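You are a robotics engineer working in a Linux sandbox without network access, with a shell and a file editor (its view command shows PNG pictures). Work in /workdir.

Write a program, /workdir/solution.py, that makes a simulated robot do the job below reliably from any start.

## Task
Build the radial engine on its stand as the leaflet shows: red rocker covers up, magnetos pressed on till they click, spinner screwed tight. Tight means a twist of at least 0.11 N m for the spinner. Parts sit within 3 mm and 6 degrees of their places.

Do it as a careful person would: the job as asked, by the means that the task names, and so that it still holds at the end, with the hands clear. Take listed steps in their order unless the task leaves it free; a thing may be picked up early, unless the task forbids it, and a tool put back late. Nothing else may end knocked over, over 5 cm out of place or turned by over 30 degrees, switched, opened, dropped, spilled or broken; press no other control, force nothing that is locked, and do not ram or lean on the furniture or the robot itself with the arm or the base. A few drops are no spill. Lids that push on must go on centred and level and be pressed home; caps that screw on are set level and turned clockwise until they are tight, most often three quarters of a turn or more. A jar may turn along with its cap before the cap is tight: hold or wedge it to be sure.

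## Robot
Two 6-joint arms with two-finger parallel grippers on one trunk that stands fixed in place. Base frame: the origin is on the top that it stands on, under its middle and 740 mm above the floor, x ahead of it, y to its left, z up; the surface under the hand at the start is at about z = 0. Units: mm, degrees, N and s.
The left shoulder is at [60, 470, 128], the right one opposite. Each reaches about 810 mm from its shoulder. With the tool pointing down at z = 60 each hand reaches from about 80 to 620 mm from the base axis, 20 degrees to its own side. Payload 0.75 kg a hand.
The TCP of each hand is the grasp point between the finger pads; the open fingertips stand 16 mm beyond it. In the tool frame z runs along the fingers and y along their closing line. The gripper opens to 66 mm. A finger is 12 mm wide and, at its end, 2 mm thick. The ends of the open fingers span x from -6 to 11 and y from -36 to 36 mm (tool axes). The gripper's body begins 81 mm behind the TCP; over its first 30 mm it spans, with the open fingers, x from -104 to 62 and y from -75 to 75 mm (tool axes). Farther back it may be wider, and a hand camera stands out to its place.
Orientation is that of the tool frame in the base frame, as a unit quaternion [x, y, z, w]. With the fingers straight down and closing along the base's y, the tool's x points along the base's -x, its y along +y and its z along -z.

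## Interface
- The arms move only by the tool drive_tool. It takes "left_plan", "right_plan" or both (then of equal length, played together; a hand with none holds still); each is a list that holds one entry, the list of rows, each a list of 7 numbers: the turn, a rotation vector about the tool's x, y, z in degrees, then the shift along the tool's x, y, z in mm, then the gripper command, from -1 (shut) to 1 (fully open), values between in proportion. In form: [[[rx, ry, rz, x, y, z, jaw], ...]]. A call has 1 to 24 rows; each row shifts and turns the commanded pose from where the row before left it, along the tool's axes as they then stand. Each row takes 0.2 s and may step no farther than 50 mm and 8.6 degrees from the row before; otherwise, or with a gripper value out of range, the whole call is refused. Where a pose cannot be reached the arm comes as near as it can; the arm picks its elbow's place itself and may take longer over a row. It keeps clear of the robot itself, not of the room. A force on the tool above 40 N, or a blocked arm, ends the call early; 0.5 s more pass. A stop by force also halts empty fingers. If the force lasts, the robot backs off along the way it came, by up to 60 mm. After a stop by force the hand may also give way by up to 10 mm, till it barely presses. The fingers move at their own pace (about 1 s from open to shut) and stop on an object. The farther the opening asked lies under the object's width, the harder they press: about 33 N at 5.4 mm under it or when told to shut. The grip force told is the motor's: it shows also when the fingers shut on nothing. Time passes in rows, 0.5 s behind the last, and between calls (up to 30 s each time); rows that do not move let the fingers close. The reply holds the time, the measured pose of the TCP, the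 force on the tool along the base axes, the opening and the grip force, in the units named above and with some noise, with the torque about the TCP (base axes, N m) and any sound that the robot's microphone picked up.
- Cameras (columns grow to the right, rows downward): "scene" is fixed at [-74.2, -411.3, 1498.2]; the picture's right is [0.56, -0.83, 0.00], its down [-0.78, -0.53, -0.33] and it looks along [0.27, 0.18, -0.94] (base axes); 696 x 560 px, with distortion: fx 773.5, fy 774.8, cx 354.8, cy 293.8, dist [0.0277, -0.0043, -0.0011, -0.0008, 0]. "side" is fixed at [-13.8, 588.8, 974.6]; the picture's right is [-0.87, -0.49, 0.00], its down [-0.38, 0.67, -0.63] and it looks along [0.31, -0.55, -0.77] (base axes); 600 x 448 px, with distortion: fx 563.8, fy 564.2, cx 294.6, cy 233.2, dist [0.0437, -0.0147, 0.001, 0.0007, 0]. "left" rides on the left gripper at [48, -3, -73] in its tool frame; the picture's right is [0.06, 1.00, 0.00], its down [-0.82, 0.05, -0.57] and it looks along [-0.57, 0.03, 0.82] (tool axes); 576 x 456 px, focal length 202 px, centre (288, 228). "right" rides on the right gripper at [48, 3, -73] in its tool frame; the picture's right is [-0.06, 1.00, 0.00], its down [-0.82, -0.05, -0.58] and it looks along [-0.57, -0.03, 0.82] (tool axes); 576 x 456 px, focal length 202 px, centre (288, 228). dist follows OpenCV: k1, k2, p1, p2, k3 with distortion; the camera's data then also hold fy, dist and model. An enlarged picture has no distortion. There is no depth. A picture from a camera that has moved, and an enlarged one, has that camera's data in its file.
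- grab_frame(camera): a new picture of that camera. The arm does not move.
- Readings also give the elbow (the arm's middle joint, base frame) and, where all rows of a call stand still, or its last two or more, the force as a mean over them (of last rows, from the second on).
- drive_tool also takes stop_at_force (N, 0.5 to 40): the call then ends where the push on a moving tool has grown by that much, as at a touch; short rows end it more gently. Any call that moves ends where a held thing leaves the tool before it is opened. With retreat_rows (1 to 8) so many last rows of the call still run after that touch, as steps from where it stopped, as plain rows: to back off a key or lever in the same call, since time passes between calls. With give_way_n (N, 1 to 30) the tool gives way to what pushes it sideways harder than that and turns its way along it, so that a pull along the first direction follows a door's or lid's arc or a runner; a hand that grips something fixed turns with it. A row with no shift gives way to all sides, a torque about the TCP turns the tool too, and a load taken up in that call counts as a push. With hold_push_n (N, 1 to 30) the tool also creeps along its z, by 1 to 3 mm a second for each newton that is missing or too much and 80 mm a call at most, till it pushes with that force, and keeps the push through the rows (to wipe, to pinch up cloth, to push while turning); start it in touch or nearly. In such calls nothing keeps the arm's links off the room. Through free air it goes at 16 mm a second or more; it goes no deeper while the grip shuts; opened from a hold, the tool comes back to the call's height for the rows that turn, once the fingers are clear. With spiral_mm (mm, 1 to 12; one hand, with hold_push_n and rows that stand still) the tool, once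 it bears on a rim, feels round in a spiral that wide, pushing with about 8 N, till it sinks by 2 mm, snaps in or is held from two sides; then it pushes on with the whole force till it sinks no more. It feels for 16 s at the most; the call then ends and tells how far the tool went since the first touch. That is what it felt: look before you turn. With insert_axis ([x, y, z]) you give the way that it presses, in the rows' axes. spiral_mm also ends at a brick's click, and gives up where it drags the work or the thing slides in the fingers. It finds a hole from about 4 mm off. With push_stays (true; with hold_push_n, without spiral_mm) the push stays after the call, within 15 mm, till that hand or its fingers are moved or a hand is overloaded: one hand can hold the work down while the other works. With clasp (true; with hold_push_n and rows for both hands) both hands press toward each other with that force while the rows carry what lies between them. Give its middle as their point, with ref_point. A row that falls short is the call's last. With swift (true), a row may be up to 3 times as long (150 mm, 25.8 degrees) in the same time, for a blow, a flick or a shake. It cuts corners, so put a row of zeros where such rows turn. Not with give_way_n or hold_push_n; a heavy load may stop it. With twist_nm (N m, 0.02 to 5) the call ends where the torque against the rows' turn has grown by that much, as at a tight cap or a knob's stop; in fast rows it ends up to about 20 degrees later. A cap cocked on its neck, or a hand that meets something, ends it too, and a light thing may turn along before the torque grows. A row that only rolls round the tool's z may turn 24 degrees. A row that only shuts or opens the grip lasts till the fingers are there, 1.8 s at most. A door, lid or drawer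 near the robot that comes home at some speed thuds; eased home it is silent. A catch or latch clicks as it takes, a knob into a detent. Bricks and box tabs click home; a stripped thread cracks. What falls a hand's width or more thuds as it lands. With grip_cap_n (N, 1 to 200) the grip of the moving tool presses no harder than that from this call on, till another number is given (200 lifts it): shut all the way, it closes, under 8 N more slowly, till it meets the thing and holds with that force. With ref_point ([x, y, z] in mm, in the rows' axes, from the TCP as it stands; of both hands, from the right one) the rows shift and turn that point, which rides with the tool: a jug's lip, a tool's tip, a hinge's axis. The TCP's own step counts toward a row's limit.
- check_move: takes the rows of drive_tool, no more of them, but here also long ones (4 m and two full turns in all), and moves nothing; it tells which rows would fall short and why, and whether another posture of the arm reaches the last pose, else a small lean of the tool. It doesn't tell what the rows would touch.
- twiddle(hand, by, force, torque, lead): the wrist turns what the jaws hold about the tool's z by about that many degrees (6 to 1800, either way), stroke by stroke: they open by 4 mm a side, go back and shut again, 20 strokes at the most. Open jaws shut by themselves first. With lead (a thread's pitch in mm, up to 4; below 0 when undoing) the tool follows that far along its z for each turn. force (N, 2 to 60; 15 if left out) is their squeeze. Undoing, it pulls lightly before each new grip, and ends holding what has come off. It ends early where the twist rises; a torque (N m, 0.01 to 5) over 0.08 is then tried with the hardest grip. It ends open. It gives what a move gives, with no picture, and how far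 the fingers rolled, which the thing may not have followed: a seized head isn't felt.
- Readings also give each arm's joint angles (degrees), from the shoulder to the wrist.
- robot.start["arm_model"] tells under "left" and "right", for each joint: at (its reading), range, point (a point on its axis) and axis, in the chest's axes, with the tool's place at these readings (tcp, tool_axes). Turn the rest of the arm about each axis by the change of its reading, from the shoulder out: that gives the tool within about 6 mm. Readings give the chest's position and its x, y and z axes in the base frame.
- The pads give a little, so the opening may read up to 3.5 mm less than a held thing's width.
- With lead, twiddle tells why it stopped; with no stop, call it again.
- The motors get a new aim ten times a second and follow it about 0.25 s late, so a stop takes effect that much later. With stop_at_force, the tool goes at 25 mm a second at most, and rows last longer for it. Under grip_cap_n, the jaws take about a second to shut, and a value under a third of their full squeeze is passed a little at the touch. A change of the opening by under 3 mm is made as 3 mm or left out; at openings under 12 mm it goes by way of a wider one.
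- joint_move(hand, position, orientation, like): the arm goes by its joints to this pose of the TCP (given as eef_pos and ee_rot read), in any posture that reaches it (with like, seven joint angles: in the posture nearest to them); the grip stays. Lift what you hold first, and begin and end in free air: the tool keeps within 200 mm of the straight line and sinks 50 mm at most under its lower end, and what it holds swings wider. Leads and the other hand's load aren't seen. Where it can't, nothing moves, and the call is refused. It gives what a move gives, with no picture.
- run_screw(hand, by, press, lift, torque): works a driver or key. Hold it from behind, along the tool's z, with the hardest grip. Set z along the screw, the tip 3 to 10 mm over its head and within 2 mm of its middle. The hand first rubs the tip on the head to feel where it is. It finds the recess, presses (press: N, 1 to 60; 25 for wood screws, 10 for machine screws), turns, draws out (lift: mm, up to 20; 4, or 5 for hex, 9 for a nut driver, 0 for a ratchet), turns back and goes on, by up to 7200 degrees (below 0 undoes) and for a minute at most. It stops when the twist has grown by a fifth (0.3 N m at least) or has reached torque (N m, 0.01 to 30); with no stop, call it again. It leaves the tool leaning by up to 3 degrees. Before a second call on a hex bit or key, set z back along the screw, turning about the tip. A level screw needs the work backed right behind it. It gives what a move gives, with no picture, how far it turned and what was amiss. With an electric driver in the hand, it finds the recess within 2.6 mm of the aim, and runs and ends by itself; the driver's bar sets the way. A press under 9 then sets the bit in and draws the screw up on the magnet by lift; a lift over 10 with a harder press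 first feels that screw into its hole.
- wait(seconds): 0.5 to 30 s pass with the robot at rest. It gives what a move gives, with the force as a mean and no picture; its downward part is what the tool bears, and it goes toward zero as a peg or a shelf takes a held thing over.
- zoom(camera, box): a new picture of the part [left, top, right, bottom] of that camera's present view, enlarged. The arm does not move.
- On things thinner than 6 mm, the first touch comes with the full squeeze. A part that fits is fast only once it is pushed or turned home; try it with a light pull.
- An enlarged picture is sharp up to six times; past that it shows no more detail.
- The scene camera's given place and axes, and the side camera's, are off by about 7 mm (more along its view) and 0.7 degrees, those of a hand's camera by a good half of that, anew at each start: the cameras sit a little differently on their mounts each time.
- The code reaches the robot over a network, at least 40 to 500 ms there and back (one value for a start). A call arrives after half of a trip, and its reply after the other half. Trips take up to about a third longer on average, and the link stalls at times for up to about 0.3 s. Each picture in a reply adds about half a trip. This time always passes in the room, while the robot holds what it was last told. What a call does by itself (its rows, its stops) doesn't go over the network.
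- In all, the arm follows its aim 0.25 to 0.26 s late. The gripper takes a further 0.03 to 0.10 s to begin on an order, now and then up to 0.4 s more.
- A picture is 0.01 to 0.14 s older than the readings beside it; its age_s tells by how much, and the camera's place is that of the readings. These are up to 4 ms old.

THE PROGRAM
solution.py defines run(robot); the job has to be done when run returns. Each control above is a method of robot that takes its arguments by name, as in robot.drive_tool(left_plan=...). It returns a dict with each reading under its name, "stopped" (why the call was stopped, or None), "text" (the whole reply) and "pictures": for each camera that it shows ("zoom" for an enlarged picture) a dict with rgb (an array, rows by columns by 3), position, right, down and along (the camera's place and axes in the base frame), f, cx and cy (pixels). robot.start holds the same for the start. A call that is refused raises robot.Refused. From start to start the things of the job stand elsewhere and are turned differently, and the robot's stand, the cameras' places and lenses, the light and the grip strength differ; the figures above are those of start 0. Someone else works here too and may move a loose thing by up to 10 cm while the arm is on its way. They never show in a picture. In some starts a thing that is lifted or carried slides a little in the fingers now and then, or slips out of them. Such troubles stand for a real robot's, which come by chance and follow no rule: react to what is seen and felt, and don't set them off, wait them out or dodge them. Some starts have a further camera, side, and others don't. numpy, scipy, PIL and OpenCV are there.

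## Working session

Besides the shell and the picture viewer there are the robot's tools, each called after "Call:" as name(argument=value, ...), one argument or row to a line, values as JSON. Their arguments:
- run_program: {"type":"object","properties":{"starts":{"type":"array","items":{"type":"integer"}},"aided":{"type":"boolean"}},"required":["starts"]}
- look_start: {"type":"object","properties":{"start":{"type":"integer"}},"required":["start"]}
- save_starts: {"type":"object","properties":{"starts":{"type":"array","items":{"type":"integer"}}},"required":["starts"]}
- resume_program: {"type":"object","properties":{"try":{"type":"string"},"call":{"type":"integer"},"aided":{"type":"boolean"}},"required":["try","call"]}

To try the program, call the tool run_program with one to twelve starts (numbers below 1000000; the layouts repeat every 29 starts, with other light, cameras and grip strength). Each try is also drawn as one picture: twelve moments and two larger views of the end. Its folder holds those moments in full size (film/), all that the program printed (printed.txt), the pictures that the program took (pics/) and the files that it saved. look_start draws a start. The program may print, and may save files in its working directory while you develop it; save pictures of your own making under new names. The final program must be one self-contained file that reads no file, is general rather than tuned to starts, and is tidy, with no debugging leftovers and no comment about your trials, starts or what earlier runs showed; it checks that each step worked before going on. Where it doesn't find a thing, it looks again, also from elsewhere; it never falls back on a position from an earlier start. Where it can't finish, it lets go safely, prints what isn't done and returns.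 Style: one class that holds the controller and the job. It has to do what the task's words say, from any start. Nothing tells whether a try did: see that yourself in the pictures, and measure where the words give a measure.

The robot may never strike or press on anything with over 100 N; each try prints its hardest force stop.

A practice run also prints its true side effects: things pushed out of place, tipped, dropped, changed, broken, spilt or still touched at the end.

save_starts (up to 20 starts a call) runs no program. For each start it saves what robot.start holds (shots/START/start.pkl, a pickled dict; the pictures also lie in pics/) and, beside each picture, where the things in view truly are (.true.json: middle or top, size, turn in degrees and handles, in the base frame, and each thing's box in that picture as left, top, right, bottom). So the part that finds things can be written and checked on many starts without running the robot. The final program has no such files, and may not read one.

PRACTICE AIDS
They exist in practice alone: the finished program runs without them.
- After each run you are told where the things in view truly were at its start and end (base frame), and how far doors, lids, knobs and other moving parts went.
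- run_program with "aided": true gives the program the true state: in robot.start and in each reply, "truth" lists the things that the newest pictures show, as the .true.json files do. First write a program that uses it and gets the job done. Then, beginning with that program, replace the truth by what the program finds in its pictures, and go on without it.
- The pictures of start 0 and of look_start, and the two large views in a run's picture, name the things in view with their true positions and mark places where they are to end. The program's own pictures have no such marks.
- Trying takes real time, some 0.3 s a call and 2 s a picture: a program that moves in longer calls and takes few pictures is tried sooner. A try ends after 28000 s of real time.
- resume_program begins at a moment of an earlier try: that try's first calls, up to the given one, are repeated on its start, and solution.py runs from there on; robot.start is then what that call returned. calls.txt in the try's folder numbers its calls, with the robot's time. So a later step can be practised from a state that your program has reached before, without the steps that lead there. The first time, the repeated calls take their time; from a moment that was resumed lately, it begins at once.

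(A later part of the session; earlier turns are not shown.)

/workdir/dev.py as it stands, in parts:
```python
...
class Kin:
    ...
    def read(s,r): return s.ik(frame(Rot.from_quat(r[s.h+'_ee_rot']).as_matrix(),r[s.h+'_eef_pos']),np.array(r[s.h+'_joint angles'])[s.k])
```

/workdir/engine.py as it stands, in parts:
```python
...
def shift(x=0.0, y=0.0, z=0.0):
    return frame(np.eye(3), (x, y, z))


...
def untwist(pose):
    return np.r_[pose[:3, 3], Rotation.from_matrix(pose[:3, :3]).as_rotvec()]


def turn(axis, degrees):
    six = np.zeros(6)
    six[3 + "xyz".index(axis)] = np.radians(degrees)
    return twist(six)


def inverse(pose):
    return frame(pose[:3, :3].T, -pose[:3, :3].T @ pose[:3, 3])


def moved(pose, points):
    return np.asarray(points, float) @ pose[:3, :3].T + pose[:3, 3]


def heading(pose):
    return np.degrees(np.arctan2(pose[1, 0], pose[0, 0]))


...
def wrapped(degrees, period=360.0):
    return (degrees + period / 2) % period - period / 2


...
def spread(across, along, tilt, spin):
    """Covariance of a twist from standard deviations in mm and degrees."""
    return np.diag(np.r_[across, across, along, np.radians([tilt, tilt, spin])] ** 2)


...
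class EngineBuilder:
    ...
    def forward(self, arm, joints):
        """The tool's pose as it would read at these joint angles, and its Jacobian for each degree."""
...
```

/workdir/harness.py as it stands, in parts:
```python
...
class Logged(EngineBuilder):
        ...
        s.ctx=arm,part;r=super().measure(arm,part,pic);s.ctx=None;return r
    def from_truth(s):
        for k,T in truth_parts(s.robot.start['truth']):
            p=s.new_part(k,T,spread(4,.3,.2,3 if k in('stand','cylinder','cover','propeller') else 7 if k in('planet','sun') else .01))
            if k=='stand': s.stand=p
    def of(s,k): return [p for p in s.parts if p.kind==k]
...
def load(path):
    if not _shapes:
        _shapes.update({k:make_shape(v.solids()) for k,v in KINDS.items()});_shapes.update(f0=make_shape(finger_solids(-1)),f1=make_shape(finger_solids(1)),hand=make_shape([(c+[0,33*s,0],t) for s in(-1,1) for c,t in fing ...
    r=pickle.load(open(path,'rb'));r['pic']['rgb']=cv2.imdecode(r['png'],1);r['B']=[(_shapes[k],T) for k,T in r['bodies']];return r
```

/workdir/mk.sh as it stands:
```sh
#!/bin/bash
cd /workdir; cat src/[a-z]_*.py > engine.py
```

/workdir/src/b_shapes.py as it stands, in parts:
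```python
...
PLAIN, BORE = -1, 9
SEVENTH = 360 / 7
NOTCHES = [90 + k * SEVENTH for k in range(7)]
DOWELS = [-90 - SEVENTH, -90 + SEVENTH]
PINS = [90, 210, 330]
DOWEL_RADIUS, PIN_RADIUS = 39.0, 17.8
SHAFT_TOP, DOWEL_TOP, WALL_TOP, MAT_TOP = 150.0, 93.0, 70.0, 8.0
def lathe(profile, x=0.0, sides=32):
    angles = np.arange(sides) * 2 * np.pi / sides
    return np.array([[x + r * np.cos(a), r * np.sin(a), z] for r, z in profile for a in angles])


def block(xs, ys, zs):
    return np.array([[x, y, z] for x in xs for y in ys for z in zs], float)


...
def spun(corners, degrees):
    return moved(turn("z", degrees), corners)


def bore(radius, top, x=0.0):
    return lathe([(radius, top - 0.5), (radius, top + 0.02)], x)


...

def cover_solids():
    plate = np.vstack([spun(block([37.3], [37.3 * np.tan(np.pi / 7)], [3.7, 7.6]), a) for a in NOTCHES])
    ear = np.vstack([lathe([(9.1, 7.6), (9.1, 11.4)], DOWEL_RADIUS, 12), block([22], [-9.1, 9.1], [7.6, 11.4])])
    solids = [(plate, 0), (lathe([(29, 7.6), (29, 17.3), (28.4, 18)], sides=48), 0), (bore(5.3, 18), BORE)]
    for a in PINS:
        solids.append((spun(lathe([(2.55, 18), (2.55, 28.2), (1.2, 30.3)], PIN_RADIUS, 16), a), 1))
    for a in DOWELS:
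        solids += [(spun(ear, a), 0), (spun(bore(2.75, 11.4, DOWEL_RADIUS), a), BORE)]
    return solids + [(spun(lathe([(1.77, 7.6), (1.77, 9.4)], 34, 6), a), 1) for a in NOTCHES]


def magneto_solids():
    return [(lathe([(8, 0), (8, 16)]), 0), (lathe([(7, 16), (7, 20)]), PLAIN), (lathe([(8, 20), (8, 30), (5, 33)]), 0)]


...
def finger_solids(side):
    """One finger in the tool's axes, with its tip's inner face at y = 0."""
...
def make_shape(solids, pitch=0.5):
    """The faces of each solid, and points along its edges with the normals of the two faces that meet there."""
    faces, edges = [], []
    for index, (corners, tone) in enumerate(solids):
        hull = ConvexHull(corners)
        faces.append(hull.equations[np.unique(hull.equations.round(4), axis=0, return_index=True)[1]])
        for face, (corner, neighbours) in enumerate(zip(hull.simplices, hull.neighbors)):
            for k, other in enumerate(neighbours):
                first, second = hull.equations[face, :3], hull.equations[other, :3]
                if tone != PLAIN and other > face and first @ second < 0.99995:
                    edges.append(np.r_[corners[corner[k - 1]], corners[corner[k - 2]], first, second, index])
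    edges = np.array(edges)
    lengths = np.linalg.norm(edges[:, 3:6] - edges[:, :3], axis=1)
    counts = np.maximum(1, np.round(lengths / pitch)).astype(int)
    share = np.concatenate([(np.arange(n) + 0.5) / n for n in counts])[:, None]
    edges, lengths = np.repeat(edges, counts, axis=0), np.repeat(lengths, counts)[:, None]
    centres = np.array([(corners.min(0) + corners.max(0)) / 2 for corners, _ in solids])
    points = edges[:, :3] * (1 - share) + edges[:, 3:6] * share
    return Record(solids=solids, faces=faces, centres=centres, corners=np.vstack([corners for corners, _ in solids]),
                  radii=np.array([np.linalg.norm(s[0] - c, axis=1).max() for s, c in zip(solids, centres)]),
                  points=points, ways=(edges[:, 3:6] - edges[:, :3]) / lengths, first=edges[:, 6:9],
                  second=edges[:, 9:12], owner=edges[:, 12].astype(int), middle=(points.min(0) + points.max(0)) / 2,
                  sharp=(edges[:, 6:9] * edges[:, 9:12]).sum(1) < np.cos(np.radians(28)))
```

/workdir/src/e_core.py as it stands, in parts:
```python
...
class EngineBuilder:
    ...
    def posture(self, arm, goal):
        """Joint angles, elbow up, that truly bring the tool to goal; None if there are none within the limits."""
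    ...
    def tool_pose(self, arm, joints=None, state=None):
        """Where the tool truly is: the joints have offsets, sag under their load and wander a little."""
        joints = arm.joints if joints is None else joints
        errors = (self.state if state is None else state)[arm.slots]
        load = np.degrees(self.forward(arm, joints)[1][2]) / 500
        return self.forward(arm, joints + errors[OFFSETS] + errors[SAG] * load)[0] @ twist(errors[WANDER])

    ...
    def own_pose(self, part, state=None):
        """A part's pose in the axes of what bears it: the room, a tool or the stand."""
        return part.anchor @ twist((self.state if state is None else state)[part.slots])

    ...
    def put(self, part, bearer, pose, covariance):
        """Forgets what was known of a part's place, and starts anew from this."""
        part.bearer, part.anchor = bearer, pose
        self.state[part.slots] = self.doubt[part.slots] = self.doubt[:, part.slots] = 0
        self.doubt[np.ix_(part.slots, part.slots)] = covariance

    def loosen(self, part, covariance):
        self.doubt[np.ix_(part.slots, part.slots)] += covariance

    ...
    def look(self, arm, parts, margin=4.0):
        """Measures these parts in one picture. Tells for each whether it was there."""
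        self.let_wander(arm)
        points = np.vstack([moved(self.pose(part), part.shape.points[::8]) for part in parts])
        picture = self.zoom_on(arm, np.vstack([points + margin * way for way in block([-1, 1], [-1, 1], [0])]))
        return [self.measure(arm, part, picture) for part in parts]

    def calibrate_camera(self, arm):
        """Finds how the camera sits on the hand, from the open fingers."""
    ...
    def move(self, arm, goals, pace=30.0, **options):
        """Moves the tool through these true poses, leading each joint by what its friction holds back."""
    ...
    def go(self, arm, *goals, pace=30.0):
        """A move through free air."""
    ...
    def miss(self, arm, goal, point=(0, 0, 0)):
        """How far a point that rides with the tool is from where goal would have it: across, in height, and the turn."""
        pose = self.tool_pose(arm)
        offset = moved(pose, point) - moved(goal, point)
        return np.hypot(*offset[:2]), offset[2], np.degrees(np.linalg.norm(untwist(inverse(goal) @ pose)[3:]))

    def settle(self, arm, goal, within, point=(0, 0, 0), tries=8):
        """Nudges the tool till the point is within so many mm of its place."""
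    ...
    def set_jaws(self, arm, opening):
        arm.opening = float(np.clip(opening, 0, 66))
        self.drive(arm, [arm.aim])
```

```bash
cd /workdir; python3 - <<'EOF'
p='src/b_shapes.py';s=open(p).read()
old=s[s.index("def cover_solids"):s.index("def magneto_solids")]
new='''def cover_solids():
    corners = [spun(block([41.45], [0], [0, 8.2]), -90 + k * SEVENTH) for k in (0, 2, 3, 4, 5)]
    plate = np.vstack(corners + [spun(block([34.1], [-10.9, 10.9], [0, 8.2]), a) for a in DOWELS])
    ear = np.vstack([lathe([(9.05, 8.2), (9.05, 12)], DOWEL_RADIUS, 12), block([22], [-9.05, 9.05], [8.2, 12])])
    solids = [(plate, 0), (lathe([(29, 8.2), (29, 18.3), (28.5, 19.2)], sides=48), 0), (bore(5.3, 19.2), BORE)]
    for a in PINS:
        solids.append((spun(lathe([(2.58, 19.2), (2.58, 28.7), (1.2, 31)], PIN_RADIUS, 16), a), 1))
    for a in DOWELS:
        solids += [(spun(ear, a), 0), (spun(bore(2.72, 12, DOWEL_RADIUS), a), BORE)]
    return solids + [(spun(lathe([(1.77, 8.2), (1.77, 10)], 34, 6), a), 1) for a in NOTCHES]


'''
open(p,'w').write(s.replace(old,new))
EOF
cat > src/d_kinds.py <<'EOF'


# ---------------------------------------------------------------- the parts, and how they are held

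PAD = np.array([3.5, 0, 12])
DOWN = turn("y", 180)
ROUND = range(0, 360, 15)


def hold(point, yaw, tilt, roll=0):
    """The tool's pose with its pads at a point. At yaw 0 the camera is on the side of -x, and a tilt lowers it."""
    return shift(*point) @ turn("z", yaw) @ turn("y", -tilt) @ turn("x", roll) @ DOWN @ shift(*-PAD)


def upright_holds(height, tilts=(0, 8, -8, 16, -16, -24, 24)):
    return [(hold((0, 0, height), 0, tilt), abs(tilt) / 10) for tilt in tilts]


def kind(solids, size_doubt, width, holds, spins, least_score=0.2, pitch=0):
    return Record(solids=solids, size_doubt=size_doubt, width=width, holds=holds, spins=spins, least_score=least_score, pitch=pitch)


KINDS = {
    "stand": kind(stand_solids, 0.001, 0, [], []),
    "ring": kind(ring_solids, 0.002, 14, [(hold((0, side * 66, 7.5), 0, 0, -side * roll), roll / 10)
                                          for side in (-1, 1) for roll in (10, 14, 18)], ROUND),
    "drum": kind(drum_solids, 0.003, 22, upright_holds(16), ROUND),
    "cylinder": kind(cylinder_solids, 0.003, 27, [(hold((0, 0, 11), yaw, tilt), abs(tilt) / 10)
                                                  for yaw, tilt in ((180, 0), (180, 8), (180, 16), (0, -16), (0, -24))], [0]),
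    "cover": kind(cover_solids, 0.002, 58, [(hold((0, 0, 14.5), yaw, tilt), abs(tilt) / 10)
                                            for yaw in (90, 270, 105, 255, 75, 285) for tilt in (0, -8, 8)], [0]),
    "magneto": kind(magneto_solids, 0.004, 16, upright_holds(15), ROUND),
    "planet": kind(planet_solids, 0.004, 15, upright_holds(7), ROUND, pitch=360 / 16),
    "sun": kind(sun_solids, 0.004, 16, upright_holds(18), ROUND, pitch=360 / 19),
    "nose": kind(nose_solids, 0.003, 58, upright_holds(8), ROUND),
    "propeller": kind(propeller_solids, 0.004, 30, upright_holds(8), [0, 180]),
    "spinner": kind(spinner_solids, 0.005, 30, upright_holds(9), ROUND),
}


def hand_solids(opening):
    """The room that a hand takes up, in the tool's axes: its fingers, its body and its camera."""
    fingers = [corners + [0, side * opening / 2, 0] for side in (-1, 1) for corners, _ in finger_solids(side)]
    camera = moved(shift(48, 0, -73) @ turn("y", -35), block([-22, 22], [-25, 25], [-30, 2]))
    return fingers + [block([-104, 62], [-75, 75], [-81, -200]), camera]


class Stuck(Exception):
    """A step cannot be finished."""


class Bump(Stuck):
    """A move through free air was stopped."""
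EOF
sed -i '/^DOWN = turn/d' src/e_core.py
./mk.sh; python3 - <<'EOF'
import sys; sys.path.insert(0,'/workdir')
from harness import *
for g,c in KINDS['ring'].holds: print(g[:3,3],g[:3,2])
for g,c in KINDS['cylinder'].holds: print(g[:3,3],g[:3,2],moved(g,[48,0,-73]))
print(hand_solids(20)[-1])
EOF
```

```text
[  3.5  -68.08  19.32] [ 0.    0.17 -0.98]
[  3.5  -68.9   19.14] [ 0.    0.24 -0.97]
[  3.5  -69.71  18.91] [ 0.    0.31 -0.95]
[ 3.5  68.08 19.32] [ 0.   -0.17 -0.98]
[ 3.5  68.9  19.14] [ 0.   -0.24 -0.97]
[ 3.5  69.71 18.91] [ 0.   -0.31 -0.95]
[-3.5  0.  23. ] [-0.  0. -1.] [44.5 -0.  96. ]
[-1.8   0.   23.37] [-0.14  0.   -0.99] [55.9  -0.   88.98]
[-0.06  0.   23.5 ] [-0.28  0.   -0.96] [66.21 -0.   80.44]
[ 6.67  0.   21.57] [-0.28  0.   -0.96] [-19.35   0.   104.97]
[ 8.08  0.   20.54] [-0.41  0.   -0.91] [ -6.08   0.   106.75]
[[  47.19  -25.   -110.19]
 [  28.83  -25.    -83.98]
 [  47.19   25.   -110.19]
 [  28.83   25.    -83.98]
 [  83.23  -25.    -84.96]
 [  64.87  -25.    -58.74]
 [  83.23   25.    -84.96]
 [  64.87   25.    -58.74]]
```

```bash
cd /workdir; python3 - <<'EOF'
p='src/b_shapes.py';s=open(p).read()
s=s.replace("    faces, edges = [], []\n","    faces, edges, cloud = [], [], []\n")
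s=s.replace("""        for face, (corner, neighbours) in""","""        cloud.append(np.linspace(corners[hull.simplices], corners[hull.simplices[:, [1, 2, 0]]], 30).reshape(-1, 3))
        for face, (corner, neighbours) in""")
s=s.replace("""    return Record(solids=solids, faces=faces,""","""    cloud = np.vstack(cloud)
    cloud = cloud[np.unique(np.round(cloud / 3) @ [1, 1e3, 1e6], return_index=True)[1]]
    return Record(solids=solids, faces=faces, cloud=cloud,""")
open(p,'w').write(s)
p='src/d_kinds.py';s=open(p).read()
old=s[s.index("def upright_holds"):s.index("def hand_solids")]
new='''def upright_holds(height, yaws=(0,), tilts=(0, 8, -8, 16, -16, -24, 24)):
    return [(hold((0, 0, height), yaw, tilt), abs(tilt) / 10) for yaw in yaws for tilt in tilts]


def kind(solids, size_doubt, width=0, holds=(), round_=True, least_score=0.2, pitch=0):
    return Record(solids=solids, size_doubt=size_doubt, width=width, holds=holds, round=round_, least_score=least_score, pitch=pitch)


KINDS = {
    "stand": kind(stand_solids, 0.001, round_=False),
    "ring": kind(ring_solids, 0.002, 14, [(hold((0, side * 66, 7.5), 0, 0, -side * roll), roll / 10)
                                          for side in (-1, 1) for roll in (10, 14, 18)]),
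    "drum": kind(drum_solids, 0.003, 22, upright_holds(16)),
    "cylinder": kind(cylinder_solids, 0.003, 27, upright_holds(11, [180], (0, 8, 16)) + upright_holds(11, [0], (-16, -24)), False),
    "cover": kind(cover_solids, 0.002, 58, upright_holds(15, (90, 270), (0, -8, 8)), False),
    "magneto": kind(magneto_solids, 0.004, 16, upright_holds(15)),
    "planet": kind(planet_solids, 0.004, 15, upright_holds(7), pitch=360 / 16),
    "sun": kind(sun_solids, 0.004, 16, upright_holds(18), pitch=360 / 19),
    "nose": kind(nose_solids, 0.003, 58, upright_holds(8)),
    "propeller": kind(propeller_solids, 0.004, 30, upright_holds(8, (0, 180)), False),
    "spinner": kind(spinner_solids, 0.005, 30, upright_holds(9)),
}


'''
s=s.replace(old,new)
open(p,'w').write(s)
EOF
cat > src/f_plan.py <<'EOF'


    # ------------------------------------------------------------ choosing a hold

    def obstacles(self, place, without):
        points = np.vstack([moved(self.pose(part), part.shape.cloud) for part in self.parts if part is not without])
        return points[np.hypot(*(points[:, :2] - place[:2, 3]).T) < 230]

    def hand_cost(self, tool, solids, points):
        """Grows as the hand comes near other parts or stands out beyond the place of work; infinite where it would hit."""
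        local, gap = moved(inverse(tool), points), 12.0
        for corners, faces in solids:
            near = local[((local > corners.min(0) - gap) & (local < corners.max(0) + gap)).all(1)]
            if len(near):
                gap = min(gap, (near @ faces[:, :3].T + faces[:, 3]).max(1).min())
        corners = moved(tool, np.vstack([corners for corners, _ in solids]))
        beyond = np.maximum(corners[:, :2] - self.area[1], self.area[0] - corners[:, :2]).max(0).clip(0)
        return np.inf if gap < 0.5 else 5 / (gap + 0.5) + ((beyond / 50) ** 2).sum()

    def reaches(self, arm, tool, headroom):
        return all(self.posture(arm, shift(z=height) @ tool) is not None for height in (0, headroom))

    def best_spin(self, arm, place, grip, spins, solids, points, headroom):
        """The cost and the angle of the best way to turn a hold about the upright axis of a place."""
        tools = {spin: place @ turn("z", spin) @ grip for spin in spins}
        for cost, spin in sorted((self.hand_cost(tool, solids, points), spin) for spin, tool in tools.items()):
            if cost < np.inf and self.reaches(arm, tools[spin], headroom):
                return cost, spin
        return np.inf, 0

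    def plan(self, arm, part, seat):
        """The best hold to take a part with and bring it to its seat, or None."""
        here, there, best = self.pose(part), self.seat_pose(seat), None
        ends = [(place, spins, [(c, ConvexHull(c).equations) for c in hand_solids(min(66, part.traits.width + spare))],
                 self.obstacles(place, part), headroom)
                for place, spins, spare, headroom in ((here, ROUND if part.traits.round else [0], 14, HOVER),
                                                      (there, [0] if seat.keyed else ROUND, 7, seat.entries[0] + 15))]
        for grip, cost in part.traits.holds:
            (taking, spin), (setting, seat_spin) = (self.best_spin(arm, end[0], grip, *end[1:]) for end in ends)
            if cost + taking + setting < (best.cost if best else np.inf):
                best = Record(cost=cost + taking + setting, grip=turn("z", spin) @ grip, spin=seat_spin - spin)
        return best

    def seat_pose(self, seat):
        return seat.pose if seat.base is None else self.pose(seat.base) @ seat.pose

    # ------------------------------------------------------------ travelling

    def hang(self, arm, tool):
        """How far the fingers, or what they hold, reach below the TCP."""
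        points = moved(self.own_pose(arm.held), arm.held.shape.corners) if arm.held else np.zeros((0, 3))
        return -(np.vstack([points, block([-6, 11], [-36, 36], [16])]) @ tool[2, :3]).min()

    def aloft(self, arm, tool, level):
        """A pose over this one that clears the level; drawn toward the shoulder where the arm needs that."""
        raised = shift(z=max(0, level + self.hang(arm, tool) - tool[2, 3])) @ tool
        inward = np.r_[arm.pivots[0][:2] - tool[:2, 3], 0]
        for distance in range(0, 200, 15):
            pose = shift(*inward / np.linalg.norm(inward) * distance) @ raised
            if self.posture(arm, pose) is not None:
                return pose
        raise Stuck("a way is out of reach")

    def travel(self, arm, goal):
        """Takes the tool to goal, over the engine if that is near the way."""
        start = self.tool_pose(arm)
        way = np.linspace(start[:2, 3], goal[:2, 3], 30) - self.pose(self.stand)[:2, 3]
        level = 175 if np.hypot(*way.T).min() < 230 else 60
        self.go(arm, self.aloft(arm, start, level), self.aloft(arm, goal, level), goal)
EOF
cat > src/g_job.py <<'EOF'


    # ------------------------------------------------------------ taking and setting

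    def pick(self, arm, part, grip):
        arm.opening = min(66, part.traits.width + 14)
        self.travel(arm, shift(z=HOVER) @ self.pose(part) @ grip)
        if not self.look(arm, [part], 12)[0]:
            raise Stuck("not seen")
        self.settle(arm, shift(z=22) @ self.pose(part) @ grip, 1.5)
        self.look(arm, [part])
        self.go(arm, self.pose(part) @ grip, pace=10)
        self.settle(arm, self.pose(part) @ grip, 0.8)
        print("at part", self.miss(arm, self.pose(part) @ grip))
        self.set_jaws(arm, 0)
        print("width", self.reply[arm.name + "_grip_width"], self.reply[arm.name + "_finger_force"])
        self.put(part, arm, inverse(self.tool_pose(arm)) @ self.pose(part), spread(1, 0.7, 1.5, self.spin_doubt(part, 2)))
        arm.held = part
        self.go(arm, shift(z=25) @ self.tool_pose(arm), pace=10)
        self.look(arm, [part])
        print("in hand", np.round(untwist(inverse(self.own_pose(part)) @ inverse(grip)) * [1, 1, 1, 57.3, 57.3, 57.3], 2))

    def spin_doubt(self, part, degrees):
        return 0.01 if part.traits.round and not part.traits.pitch else degrees

    def over_seat(self, part, seat, height):
        """The tool's pose that has the held part this high over its seat."""
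        return self.seat_pose(seat) @ shift(z=height) @ inverse(self.own_pose(part))

    def height(self, part, seat):
        return (inverse(self.seat_pose(seat)) @ self.pose(part))[2, 3]

    def tell(self, arm, part, seat, word):
        print(word, np.round(untwist(inverse(self.seat_pose(seat)) @ self.pose(part)) * [1, 1, 1, 57.3, 57.3, 57.3], 2),
              self.reply[arm.name + "_ft_force"], self.reply[arm.name + "_grip_width"], self.reply["t"])

    def survey(self, arm, part, seat):
        self.loosen(part, spread(0.3, 0.3, 0.5, self.spin_doubt(part, 0.5)))
        self.loosen(self.stand, spread(0.3, 0.01, 0.01, 0.2))
        self.look(arm, [part])
        self.look(arm, [self.stand] if seat.base is self.stand else [seat.base, self.stand])

    def insert(self, arm, part, seat):
        self.travel(arm, self.over_seat(part, seat, seat.entries[0] + 12))
        for entry in seat.entries:
            self.lower(arm, part, seat, entry + 5)
            for attempt in range(4):
                self.survey(arm, part, seat)
                self.settle(arm, self.over_seat(part, seat, entry + 2), 0.4, self.own_pose(part)[:3, 3])
                self.tell(arm, part, seat, "above")
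                self.move(arm, [self.over_seat(part, seat, entry - 5)], 3)
                self.tell(arm, part, seat, "tried")
                if self.height(part, seat) < entry - 3:
                    break
                self.move(arm, [self.over_seat(part, seat, entry + 4)], 5)
            else:
                raise Stuck("does not go on")
        self.lower(arm, part, seat, -1.5)

    def lower(self, arm, part, seat, height):
        start = self.height(part, seat)
        for step in np.linspace(start, height, int(np.ceil(max(0, start - height) / 10)) + 1)[1:]:
            self.move(arm, [self.over_seat(part, seat, step)], 5)
            self.tell(arm, part, seat, "down %.1f" % step)

    def release(self, arm, part, seat):
        self.set_jaws(arm, part.traits.width + 7)
        arm.held = None
        self.put(part, self.stand, inverse(self.pose(self.stand)) @ self.seat_pose(seat), spread(0.5, 1, 1, self.spin_doubt(part, 2)))
        self.move(arm, [shift(z=20) @ self.tool_pose(arm)], 8)
        self.loosen(self.stand, spread(0.5, 0.01, 0.01, 0.3))
        self.look(arm, [self.stand])
        self.look(arm, [part])
        self.tell(arm, part, seat, "left")

    def fit(self, part, seat):
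        arm = self.right
        plan = self.plan(arm, part, seat)
        if plan is None:
            raise Stuck("no hold")
        tool = self.pose(part) @ plan.grip
        print(part.kind, "cost %.1f" % plan.cost, "tool z", tool[:3, 2].round(2), "yaw %.0f" % wrapped(heading(tool) + 180), "spin", plan.spin)
        seat = Record(**{**vars(seat), "pose": seat.pose @ turn("z", plan.spin)})
        self.pick(arm, part, plan.grip)
        self.insert(arm, part, seat)
        self.release(arm, part, seat)

    def steps(self):
        def seat(base, pose, *entries, keyed=False):
            return Record(base=base, pose=pose, entries=entries, keyed=keyed)

        stand, cover = self.stand, [p for p in self.parts if p.kind == "cover"][0]
        return ([("ring", seat(stand, shift(z=34.2), 8)), ("drum", seat(stand, shift(z=46), 104))]
                + [("cylinder", seat(stand, turn("z", a) @ shift(58, 0, 48), 17, keyed=True)) for a in NOTCHES]
                + [("cover", seat(stand, shift(z=WALL_TOP), 80, 15, keyed=True))]
                + [("magneto", seat(stand, turn("z", a) @ shift(DOWEL_RADIUS, 0, 82), 11)) for a in DOWELS]
                + [("planet", seat(cover, turn("z", a) @ shift(PIN_RADIUS, 0, 19.2), 12)) for a in PINS]
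                + [("sun", seat(stand, shift(z=89), 61, 12)), ("nose", seat(stand, shift(z=89), 61)),
                   ("propeller", seat(stand, shift(z=121), 29)), ("spinner", seat(stand, shift(z=137), 13))])
EOF
sed -i 's/^WANDER_SPREAD = .*/&\nHOVER = 55/' src/e_core.py
cat >> harness.py <<'EOF'

class Counted:
    """robot proxy that counts calls"""
    def __init__(s,robot,start=None,n=0): s.r=robot;s.start=start or robot.start;s.n=n;s.Refused=robot.Refused
    def __getattr__(s,name):
        f=getattr(s.r,name)
        def call(*a,**k):
            s.n+=1;r=f(*a,**k)
            if r.get('stopped'): print('   STOPPED',s.n,name,r['stopped'])
            for line in r['text'].split('\n'):
                if 'sound' in line.lower() or 'heard' in line.lower(): print('   SOUND',s.n,line)
            return r
        return call
def save(b,name):
    d={k:v for k,v in vars(b).items() if k not in('robot','shapes','finger_shapes','open_hand','ctx')}
    keep=[(p,p.shape,p.traits) for p in b.parts]
    for p in b.parts: p.shape=p.traits=None
    pickle.dump((d,b.robot.start,b.robot.n),open(f'cp_{name}.pkl','wb'))
    for p,a,c in keep: p.shape,p.traits=a,c
    print('== checkpoint',name,'call',b.robot.n,'t',b.reply['t'],'real %.0f'%(time.time()-b.t0))
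def restore(robot,path):
    import glob
    d,start,n=pickle.load(open(glob.glob('/workdir/runs/'+path)[0],'rb'));b=Logged(Counted(robot,start,n));vars(b).update(d);b.t0=time.time()
    for p in b.parts: p.shape,p.traits=b.shapes[p.kind],KINDS[p.kind]
    return b
def aided_start(robot):
    b=Logged(Counted(robot));b.from_truth();R=b.right;L=b.left
    xy=np.array([b.pose(p)[:2,3] for p in b.parts]);b.area=xy.min(0)-20,xy.max(0)+20
    b.calibrate_camera(R);b.calibrate_camera(L)
    b.go(L,shift(300,380,260)@DOWN)
    for yaw,tilt,h in ((0,0,45),(70,0,30),(-40,15,25)):
        g=shift(*b.pose(b.stand)[:2,3],150+h)@turn('z',yaw)@turn('y',-tilt)@DOWN
        if yaw==0: b.go(R,shift(z=max(0,215-b.tool_pose(R)[2,3]))@b.tool_pose(R),shift(z=20)@g)
        b.go(R,g);b.go(R,g);b.look(R,[b.stand],12)
    save(b,'start');return b
def do_steps(b,which):
    steps=b.steps()
    for i in which:
        k,seat=steps[i];loose=[p for p in b.of(k) if p.bearer is None]
        part=min(loose,key=lambda p:np.linalg.norm(b.pose(p)[:2,3]-b.right.pivots[0][:2]))
        b.fit(part,seat);save(b,str(i))
EOF
cat > solution.py <<'EOF'
import sys; sys.path.insert(0,'/workdir')
from harness import *
def run(robot):
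    b=aided_start(robot)
    do_steps(b,[0,1,2])
EOF
./mk.sh; python3 - <<'EOF'
import sys,types; sys.path.insert(0,'/workdir')
from harness import *
st=pickle.load(open('/workdir/shots/24/start.pkl','rb'))
things={}
import glob
for f in glob.glob('/workdir/shots/24/pics/*.true.json'):
    for t in json.load(open(f))['things']: things[t['name'],tuple(t['centre'])]=t
st['truth']=list(things.values())
t=time.time();b=Logged(types.SimpleNamespace(start=st));b.from_truth();print(time.time()-t,{k:len(v.cloud) for k,v in b.shapes.items()})
xy=np.array([b.pose(p)[:2,3] for p in b.parts]);b.area=xy.min(0)-20,xy.max(0)+20
for k,seat in b.steps():
    loose=[p for p in b.of(k) if p.bearer is None]
    part=min(loose,key=lambda p:np.linalg.norm(b.pose(p)[:2,3]-b.right.pivots[0][:2]))
    t=time.time();plan=b.plan(b.right,part,seat)
    if plan:
        tool=b.pose(part)@plan.grip;t2=b.seat_pose(seat)@turn('z',plan.spin)@plan.grip
        print(k,round(plan.cost,1),tool[:3,2],round(wrapped(heading(tool)+180)),round(wrapped(heading(t2)+180)),round(time.time()-t,1))
    else: print(k,None)
    b.put(part,b.stand,inverse(b.pose(b.stand))@b.seat_pose(seat),np.eye(6))
EOF
```

```text
0.25243639945983887 {'stand': 6298, 'ring': 3161, 'drum': 670, 'cylinder': 943, 'cover': 1499, 'magneto': 324, 'planet': 158, 'sun': 260, 'nose': 1232, 'propeller': 857, 'spinner': 522}
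ring 2.4 [-0.24 -0.   -0.97] -90 91 0.8
drum 1.3 [ 0. -0. -1.] -90 -104 1.1
cylinder 3.2 [-0.03  0.14 -0.99] 104 166 0.1
cylinder 4.7 [-0.07  0.27 -0.96] -76 37 0.1
cylinder 2.0 [-0.03  0.14 -0.99] 104 -91 0.1
cylinder 4.3 [-0.03  0.14 -0.99] 104 -40 0.1
cylinder 2.1 [-0.03  0.14 -0.99] 104 12 0.1
cylinder 3.0 [-0.07  0.27 -0.96] 104 63 0.1
cylinder 3.8 [-0.1   0.39 -0.91] -76 -65 0.1
cover 1.2 [-0.  0. -1.] -180 166 0.1
magneto 2.3 [ 0.  0. -1.] 0 -65 0.9
magneto 2.3 [ 0.  0. -1.] 0 37 0.9
planet 3.0 [ 0.  0. -1.] 0 -14 0.9
planet 3.0 [ 0.  0. -1.] 0 121 1.0
planet 3.3 [ 0.  0. -1.] 90 31 1.0
sun 5.2 [ 0.  0. -1.] 90 -74 1.0
nose None
propeller None
spinner 1.3 [ 0.  0. -1.] 90 -104 1.2
```

Call:
run_program(
  starts=[24],
  aided=true,
)

```text
start 24: the program ran to its end; ended at 144 s after 109 calls; force stops 0; side effects: none; picture: runs/012_start24/film.png
truly, at the start (base frame, mm): engine stand middle [341.0, -196.0, 75.0], turned -104.0 degrees; exhaust ring middle [282.0, -373.0, 15.0], turned -90.0 degrees; cam drum middle [282.0, -373.0, 20.0], turned -90.0 degrees; engine cylinder middle [190.0, -12.0, 24.0], turned -76.0 degrees; engine cylinder middle [168.0, 80.0, 24.0], turned -76.0 degrees; engine cylinder middle [255.0, 4.0, 24.0], turned -76.0 degrees; engine cylinder middle [232.0, 95.0, 24.0], turned -76.0 degrees; engine cylinder middle [319.0, 20.0, 24.0], turned -76.0 degrees; engine cylinder middle [296.0, 111.0, 24.0], turned -76.0 degrees; engine cylinder middle [383.0, 36.0, 24.0], turned -76.0 degrees; front crankcase middle [432.0, -351.0, 23.0], turned -90.0 degrees; planet gear middle [329.0, -501.0, 14.0], turned -90.0 degrees; planet gear middle [377.0, -501.0, 14.0], turned -90.0 degrees; planet gear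 middle [425.0, -501.0, 14.0], turned -90.0 degrees; sun gear middle [473.0, -500.0, 19.0], turned -90.0 degrees; nose case middle [371.0, 131.0, 24.0], turned -76.0 degrees
truly, at the end (base frame, mm): engine stand middle [341.0, -196.0, 75.0], turned -104.0 degrees; exhaust ring middle [342.0, -196.0, 41.0], turned 92.0 degrees; cam drum middle [342.0, -196.0, 58.0], turned 17.0 degrees; engine cylinder middle [399.0, -210.0, 64.0], turned -14.0 degrees; engine cylinder middle [168.0, 80.0, 24.0], turned -76.0 degrees; engine cylinder middle [255.0, 4.0, 24.0], turned -76.0 degrees; engine cylinder middle [232.0, 95.0, 24.0], turned -76.0 degrees; engine cylinder middle [319.0, 20.0, 24.0], turned -76.0 degrees; engine cylinder middle [296.0, 111.0, 24.0], turned -76.0 degrees; engine cylinder middle [383.0, 36.0, 24.0], turned -76.0 degrees; front crankcase middle [432.0, -351.0, 23.0], turned -90.0 degrees; planet gear middle [329.0, -501.0, 14.0], turned -90.0 degrees; planet gear middle [377.0, -501.0, 14.0], turned -90.0 degrees; planet gear middle [425.0, -501.0, 14.0], turned -90.0 degrees; sun gear middle [473.0, -500.0, 19.0], turned -90.0 degrees; nose case middle [371.0, 131.0, 24.0], turned -76.0 degrees
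[2.0, 2.6, 4.9] 20.7 96.5
down 63.3 [-0.43 -0.34 63.72 -0.2   0.12  0.03] [1.1, 0.0, 5.3] 20.7 97.6
down 54.1 [-0.45 -0.28 55.83  0.   -0.13  0.03] [2.3, 0.9, 4.6] 20.7 98.8
down 44.8 [-0.29 -0.18 45.25 -0.21  0.01  0.04] [1.2, 0.7, 4.4] 20.7 99.9
down 35.5 [-0.51 -0.3  35.56 -0.19  0.13  0.04] [1.8, 0.7, 5.0] 20.7 101.0
down 26.3 [-0.54 -0.47 27.28 -0.12 -0.23 -0.06] [2.5, 2.4, 4.9] 20.7 102.1
down 17.0 [-0.35 -0.45 18.6  -0.01 -0.24  0.05] [1.9, 2.0, 5.0] 20.7 103.3
down 7.8 [-0.27 -0.45  9.02 -0.2   0.02  0.06] [1.4, 0.9, 5.1] 20.7 104.5
down -1.5 [-0.16 -0.19  3.83 -0.1  -0.11  0.06] [0.5, 1.1, 14.7] 20.7 105.7
  [19] t=109.3 stand  score 0.32 n1132 tw [ 0.27 -0.22  0.15 -0.01 -0.06 -0.08] sd [0.7 0.7 0.4 0.1 0.1 0.3] 0.2s
  [20] t=109.3 drum fitted score 0.51 n844 tw [-0.01 -0.3  -0.17 -0.03 -0.04 -0.  ] sd [0.5 0.5 1.1 1.  1.  0.1] 0.1s
left [-0.02 -0.28 -0.15 -0.03 -0.04  0.  ] [0.4, 1.9, -7.1] 28.9 109.3
== checkpoint 1 call 83 t 109.3 real 105
cylinder cost 3.1 tool z [-0.03  0.14 -0.99] yaw 104 spin 0
  [21] t=115.2 cylinder  score 0.43 n570 tw [ 1.97  3.96 -0.27  0.05 -0.06 -0.08] sd [4.4 4.4 0.9 0.3 0.3 3. ] 0.2s
  [22] t=118.4 cylinder  score 0.44 n688 tw [ 0.03 -0.31 -0.63  0.09 -0.07 -0.  ] sd [0.4 0.4 0.6 0.2 0.2 0.1] 0.1s
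at part (np.float64(0.7366600914036745), np.float64(-0.3484708300482602), np.float64(0.3313764578008595))
width 27.0 28.9
  [23] t=125.1 cylinder held score 0.46 n688 tw [-0.12  0.12 -0.11  0.21 -0.14 -0.18] sd [1.  1.  0.8 1.5 1.5 2. ] 0.1s
in hand [ 0.52 -0.17 -0.15 -0.15  0.01 -0.08]
down 22.0 [-0.18  1.02 22.84  0.38  0.21 -0.13] [1.1, -0.4, 3.5] 27.0 131.3
  [24] t=131.3 cylinder held score 0.36 n691 tw [-0.    0.02 -0.    0.02  0.02 -0.02] sd [0.4 0.3 0.4 0.5 0.5 0.5] 0.1s
  [25] t=131.3 stand  score 0.34 n652 tw [-1.55  0.37  1.4  -0.1   0.2   0.17] sd [0.8 0.7 0.5 0.2 0.2 0.3] 0.3s
above [ 0.33 -0.1  19.15  0.04 -0.03  0.07] [-9.3, -7.2, -1.8] 27.0 136.3
tried [ 0.05 -0.1  12.43 -0.1   0.07 -0.03] [2.2, 1.0, 4.3] 27.0 137.8
down 5.5 [-0.14 -0.83  6.11 -0.01  0.19 -0.15] [-0.1, -0.6, 2.9] 27.0 139.1
down -1.5 [ 0.09 -0.5  -0.38  0.11  0.2   0.07] [2.2, 1.2, 7.1] 27.0 140.2
  [26] t=143.5 stand  score 0.33 n830 tw [ 0.31  0.31 -0.69  0.06 -0.06 -0.12] sd [0.5 0.6 0.2 0.1 0.1 0.3] 0.2s
  [27] t=143.5 cylinder fitted score 0.33 n678 tw [-0.43 -0.23 -0.23 -0.18  0.1   0.08] sd [0.6 0.5 1.  1.  1.  2. ] 0.1s
left [-0.35 -0.22 -0.15 -0.18  0.1   0.09] [0.8, 0.7, -7.6] 34.0 143.5
== checkpoint 2 call 109 t 143.5 real 132
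```

```bash
cd /workdir; head -60 runs/012_start24/printed.txt; sed -n '80,86p' runs/012_start24/calls.txt | cut -c1-220
```

```text
  [0] t=0.0 hand  score 0.42 n533 tw [-1.14 -2.44 -1.75  0.2  -0.11 -0.17] sd [3.1 2.6 3.6 0.3 0.3 0.3] 0.1s
  [1] t=0.0 hand  score 0.45 n520 tw [ 1.12 -2.7  -0.6   0.15  0.01  0.52] sd [3.1 2.6 3.6 0.3 0.3 0.4] 0.1s
  [2] t=7.7 stand  score 0.36 n1963 tw [ 7.27 -0.15 -0.47 -0.59 -1.31  0.46] sd [17.7 16.2 12.4  2.3  2.7  3.7] 0.4s
  [3] t=12.4 stand  score 0.38 n1780 tw [ 0.01 -0.45 -0.1  -0.25  0.15  0.09] sd [1.1 1.1 0.6 0.3 0.3 0.2] 0.2s
  [4] t=17.7 stand  score 0.32 n1788 tw [ 0.7   0.52 -0.4   0.12 -0.2  -0.01] sd [1.4 1.3 0.6 0.3 0.4 0.2] 0.2s
== checkpoint start call 13 t 17.7 real 14
ring cost 2.4 tool z [-0.24  0.   -0.97] yaw 90 spin -165
  [5] t=25.5 ring  score 0.48 n633 tw [-1.14  3.52  0.94  0.05  0.32 -0.14] sd [4.6 5.  1.  0.4 0.3 0.9] 0.2s
  [6] t=27.5 ring  score 0.48 n595 tw [-0.02 -0.17  0.19  0.03 -0.   -0.14] sd [0.4 0.5 0.5 0.2 0.2 0.2] 0.1s
at part (np.float64(0.7354447331430465), np.float64(0.4125755044248045), np.float64(0.21891624764537523))
width 14.4 29.4
  [7] t=35.7 ring held score 0.56 n521 tw [ 0.35 -0.64  0.16 -0.06 -0.07  0.08] sd [1.1 1.  0.8 1.5 1.5 0.2] 0.2s
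in hand [ 0.26 -0.34  0.06 -0.12  0.2  -0.09]
down 13.0 [-1.16 -1.01 12.89 -0.13  0.03 -0.17] [0.2, 1.3, 4.3] 14.4 45.8
  [8] t=45.8 ring held score 0.50 n485 tw [ 0.98 -0.14  2.04 -1.73  0.34  0.07] sd [0.3 0.4 0.4 0.5 0.5 0.1] 0.2s
  [9] t=45.8 stand  score 0.38 n795 tw [ 1.09  0.62 -0.62 -0.06 -0.12 -0.06] sd [1.  0.8 0.6 0.2 0.2 0.3] 0.3s
above [ 0.08 -0.37  9.29 -0.02  0.32 -0.03] [5.5, 8.6, -2.3] 14.4 49.1
tried [-0.39  0.01  1.75 -0.1  -0.06  0.26] [-1.8, -1.4, 3.4] 14.4 50.9
down -1.5 [-0.22 -0.34 -0.37 -0.25 -0.12 -0.22] [-2.1, -1.4, 5.9] 14.4 51.8
  [10] t=55.3 stand  score 0.34 n852 tw [ 0.07 -0.32 -0.02 -0.04 -0.03 -0.07] sd [0.6 0.6 0.3 0.1 0.1 0.3] 0.3s
  [11] t=55.3 ring fitted score 0.47 n476 tw [-0.14 -0.21 -0.5   0.13  0.11 -0.01] sd [0.5 0.6 1.  1.  1.  0.1] 0.2s
left [-0.11 -0.15 -0.43  0.13  0.11 -0.  ] [1.1, 1.5, -7.3] 21.5 55.3
== checkpoint 0 call 39 t 55.3 real 58
drum cost 1.3 tool z [ 0. -0. -1.] yaw -90 spin 120
  [12] t=61.4 drum  score 0.58 n866 tw [-0.31  3.49  0.27 -0.   -0.11 -0.01] sd [4.3 4.4 1.1 0.3 0.3 0.2] 0.2s
  [13] t=63.4 drum  score 0.54 n1003 tw [-0.03 -0.05 -0.15 -0.03 -0.08 -0.01] sd [0.4 0.4 0.6 0.2 0.2 0.2] 0.1s
at part (np.float64(0.5936330447296967), np.float64(-0.609112251312105), np.float64(0.3142533953760629))
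width 20.7 28.8
  [14] t=70.0 drum held score 0.59 n804 tw [ 0.23 -0.85 -0.19 -0.06 -0.05  0.  ] sd [1.  1.  0.8 1.5 1.5 0.1] 0.1s
in hand [ 0.98  0.07 -2.01 -0.16 -0.11  0.16]
down 109.0 [  0.29  -0.94 108.61  -0.48   0.17  -0.05] [1.3, 1.1, 4.6] 20.7 76.6
  [15] t=76.6 drum held score 0.51 n808 tw [ 0.   -0.01 -0.05 -0.01  0.02  0.  ] sd [0.4 0.3 0.5 0.5 0.5 0.1] 0.1s
  [16] t=76.6 stand  score 0.34 n1159 tw [-0.05  0.1   0.37  0.07 -0.03  0.01] sd [0.7 0.7 0.5 0.1 0.1 0.3] 0.2s
above [  1.18  -0.87 105.94  -0.29  -0.39  -0.17] [-3.4, -4.1, -0.6] 20.7 85.7
tried [  1.47  -1.04 103.75   0.15  -0.57  -0.28] [6.2, 3.9, 14.1] 20.7 87.3
  [17] t=88.7 drum held score 0.51 n806 tw [-0.   -0.    0.01 -0.    0.04  0.  ] sd [0.4 0.3 0.5 0.5 0.5 0.1] 0.1s
  [18] t=88.7 stand  score 0.34 n1139 tw [ 0.09  0.21 -0.2   0.05 -0.02  0.06] sd [0.4 0.4 0.3 0.1 0.1 0.2] 0.2s
above [  0.01   0.07 106.08   0.11  -0.16   0.  ] [-6.5, -6.0, -3.1] 20.7 91.6
tried [ -0.49  -0.15 100.38   0.03   0.09   0.01] [0.2, 0.9, 4.3] 20.7 93.1
down 91.1 [-0.63 -0.4  92.29  0.04  0.2   0.01] [1.6, 1.7, 5.2] 20.7 94.2
down 81.9 [-0.53 -0.14 81.4  -0.06  0.33  0.03] [2.7, 3.1, 5.6] 20.7 95.4
down 72.6 [-0.42 -0.21 72.91 -0.1  -0.01  0.02] [2.0, 2.6, 4.9] 20.7 96.5
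down 63.3 [-0.43 -0.34 63.72 -0.2   0.12  0.03] [1.1, 0.0, 5.3] 20.7 97.6
down 54.1 [-0.45 -0.28 55.83  0.   -0.13  0.03] [2.3, 0.9, 4.6] 20.7 98.8
down 44.8 [-0.29 -0.18 45.25 -0.21  0.01  0.04] [1.2, 0.7, 4.4] 20.7 99.9
down 35.5 [-0.51 -0.3  35.56 -0.19  0.13  0.04] [1.8, 0.7, 5.0] 20.7 101.0
down 26.3 [-0.54 -0.47 27.28 -0.12 -0.23 -0.06] [2.5, 2.4, 4.9] 20.7 102.1
down 17.0 [-0.35 -0.45 18.6  -0.01 -0.24  0.05] [1.9, 2.0, 5.0] 20.7 103.3
down 7.8 [-0.27 -0.45  9.02 -0.2   0.02  0.06] [1.4, 0.9, 5.1] 20.7 104.5
down -1.5 [-0.16 -0.19  3.83 -0.1  -0.11  0.06] [0.5, 1.1, 14.7] 20.7 105.7
  [19] t=109.3 stand  score 0.32 n1132 tw [ 0.27 -0.22  0.15 -0.01 -0.06 -0.08] sd [0.7 0.7 0.4 0.1 0.1 0.3] 0.2s
  [20] t=109.3 drum fitted score 0.51 n844 tw [-0.01 -0.3  -0.17 -0.03 -0.04 -0.  ] sd [0.5 0.5 1.1 1.  1.  0.1] 0.1s
left [-0.02 -0.28 -0.15 -0.03 -0.04  0.  ] [0.4, 1.9, -7.1] 28.9 109.3
== checkpoint 1 call 83 t 109.3 real 105
cylinder cost 3.1 tool z [-0.03  0.14 -0.99] yaw 104 spin 0
  [21] t=115.2 cylinder  score 0.43 n570 tw [ 1.97  3.96 -0.27  0.05 -0.06 -0.08] sd [4.4 4.4 0.9 0.3 0.3 3. ] 0.2s
  [22] t=118.4 cylinder  score 0.44 n688 tw [ 0.03 -0.31 -0.63  0.09 -0.07 -0.  ] sd [0.4 0.4 0.6 0.2 0.2 0.1] 0.1s
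at part (np.float64(0.7366600914036745), np.float64(-0.3484708300482602), np.float64(0.3313764578008595))
width 27.0 28.9
  [23] t=125.1 cylinder held score 0.46 n688 tw [-0.12  0.12 -0.11  0.21 -0.14 -0.18] sd [1.  1.  0.8 1.5 1.5 2. ] 0.1s
80 107.6 s drive_tool
81 109.3 s drive_tool
82 109.5 s zoom
83 110.1 s zoom
84 115.2 s drive_tool
85 115.5 s zoom
86 117.3 s drive_tool
```

View /workdir/runs/012_start24/film.png

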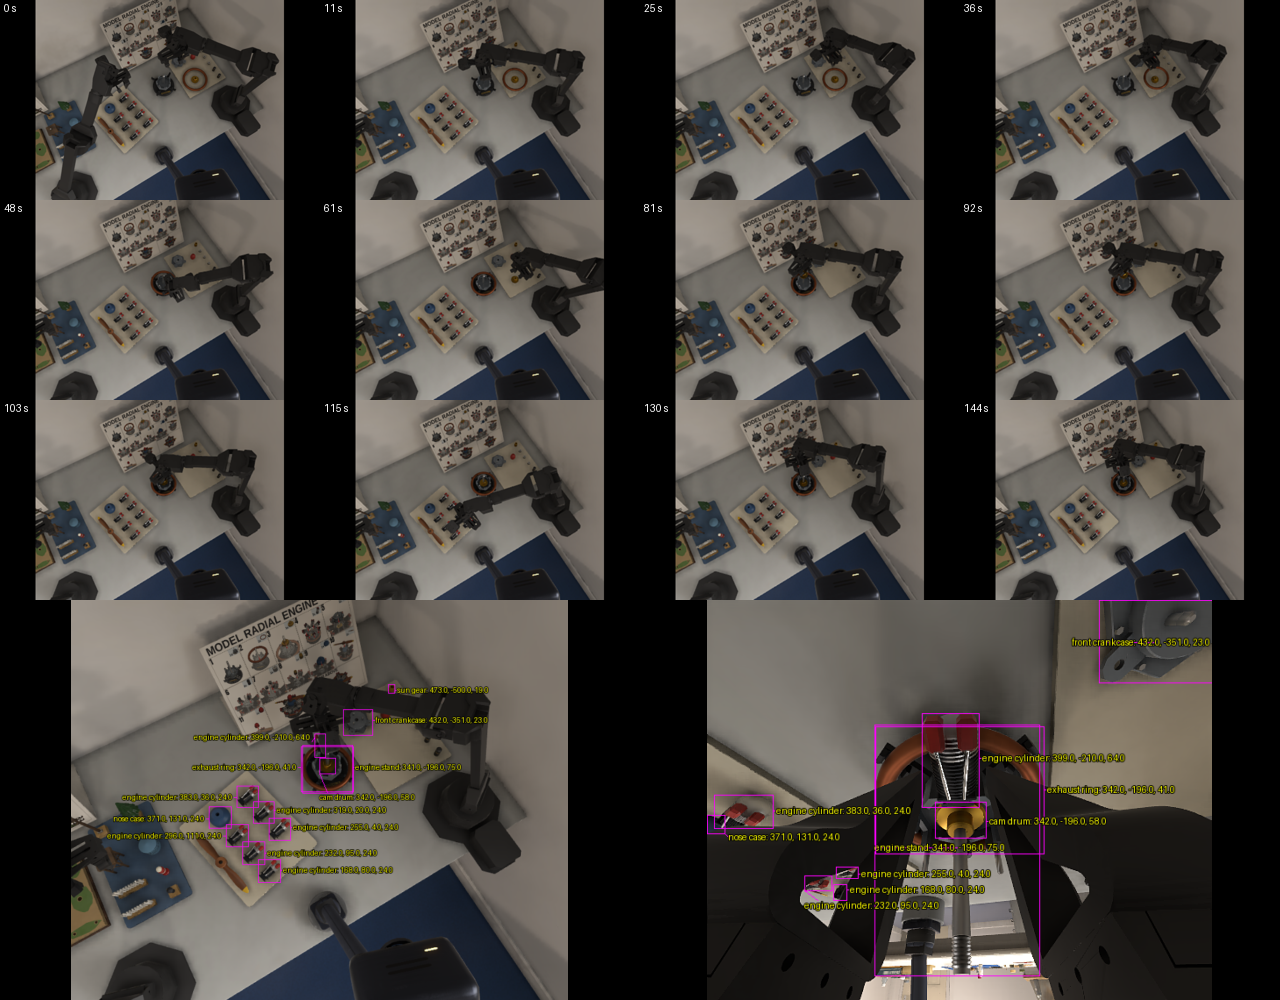

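```bash
cd /workdir; python3 - <<'EOF'
s=open('harness.py').read()
s=s.replace("    def from_truth(s):","""    def move(s,arm,goals,pace=30.,**o):
        q0=arm.joints;r=super().move(arm,goals,pace,**o)
        with open('moves.pkl','ab') as f: pickle.dump(dict(arm=arm.name,q0=q0,q=arm.joints,aim=arm.aim_joints,target=r[2],ways=r[1],J=s.forward(arm,arm.joints)[1],F=s.reply[arm.name+'_ft_force'],T=s.reply[arm.name+'_wrist_torque'],pace=pace,t=s.reply['t'],wind=dict(arm.windup),caller=sys._getframe(2).f_code.co_name,held=arm.held and arm.held.kind),f)
        return r
    def from_truth(s):""")
open('harness.py','w').write(s)
EOF
sed -i 's/upright_holds(16))/upright_holds(19))/' src/d_kinds.py; ./mk.sh
cat > solution.py <<'EOF'
import sys; sys.path.insert(0,'/workdir')
from harness import *
def run(robot):
    b=restore(robot,'012*/cp_2.pkl')
    do_steps(b,range(3,10))
EOF
```

```text
(no output)
```

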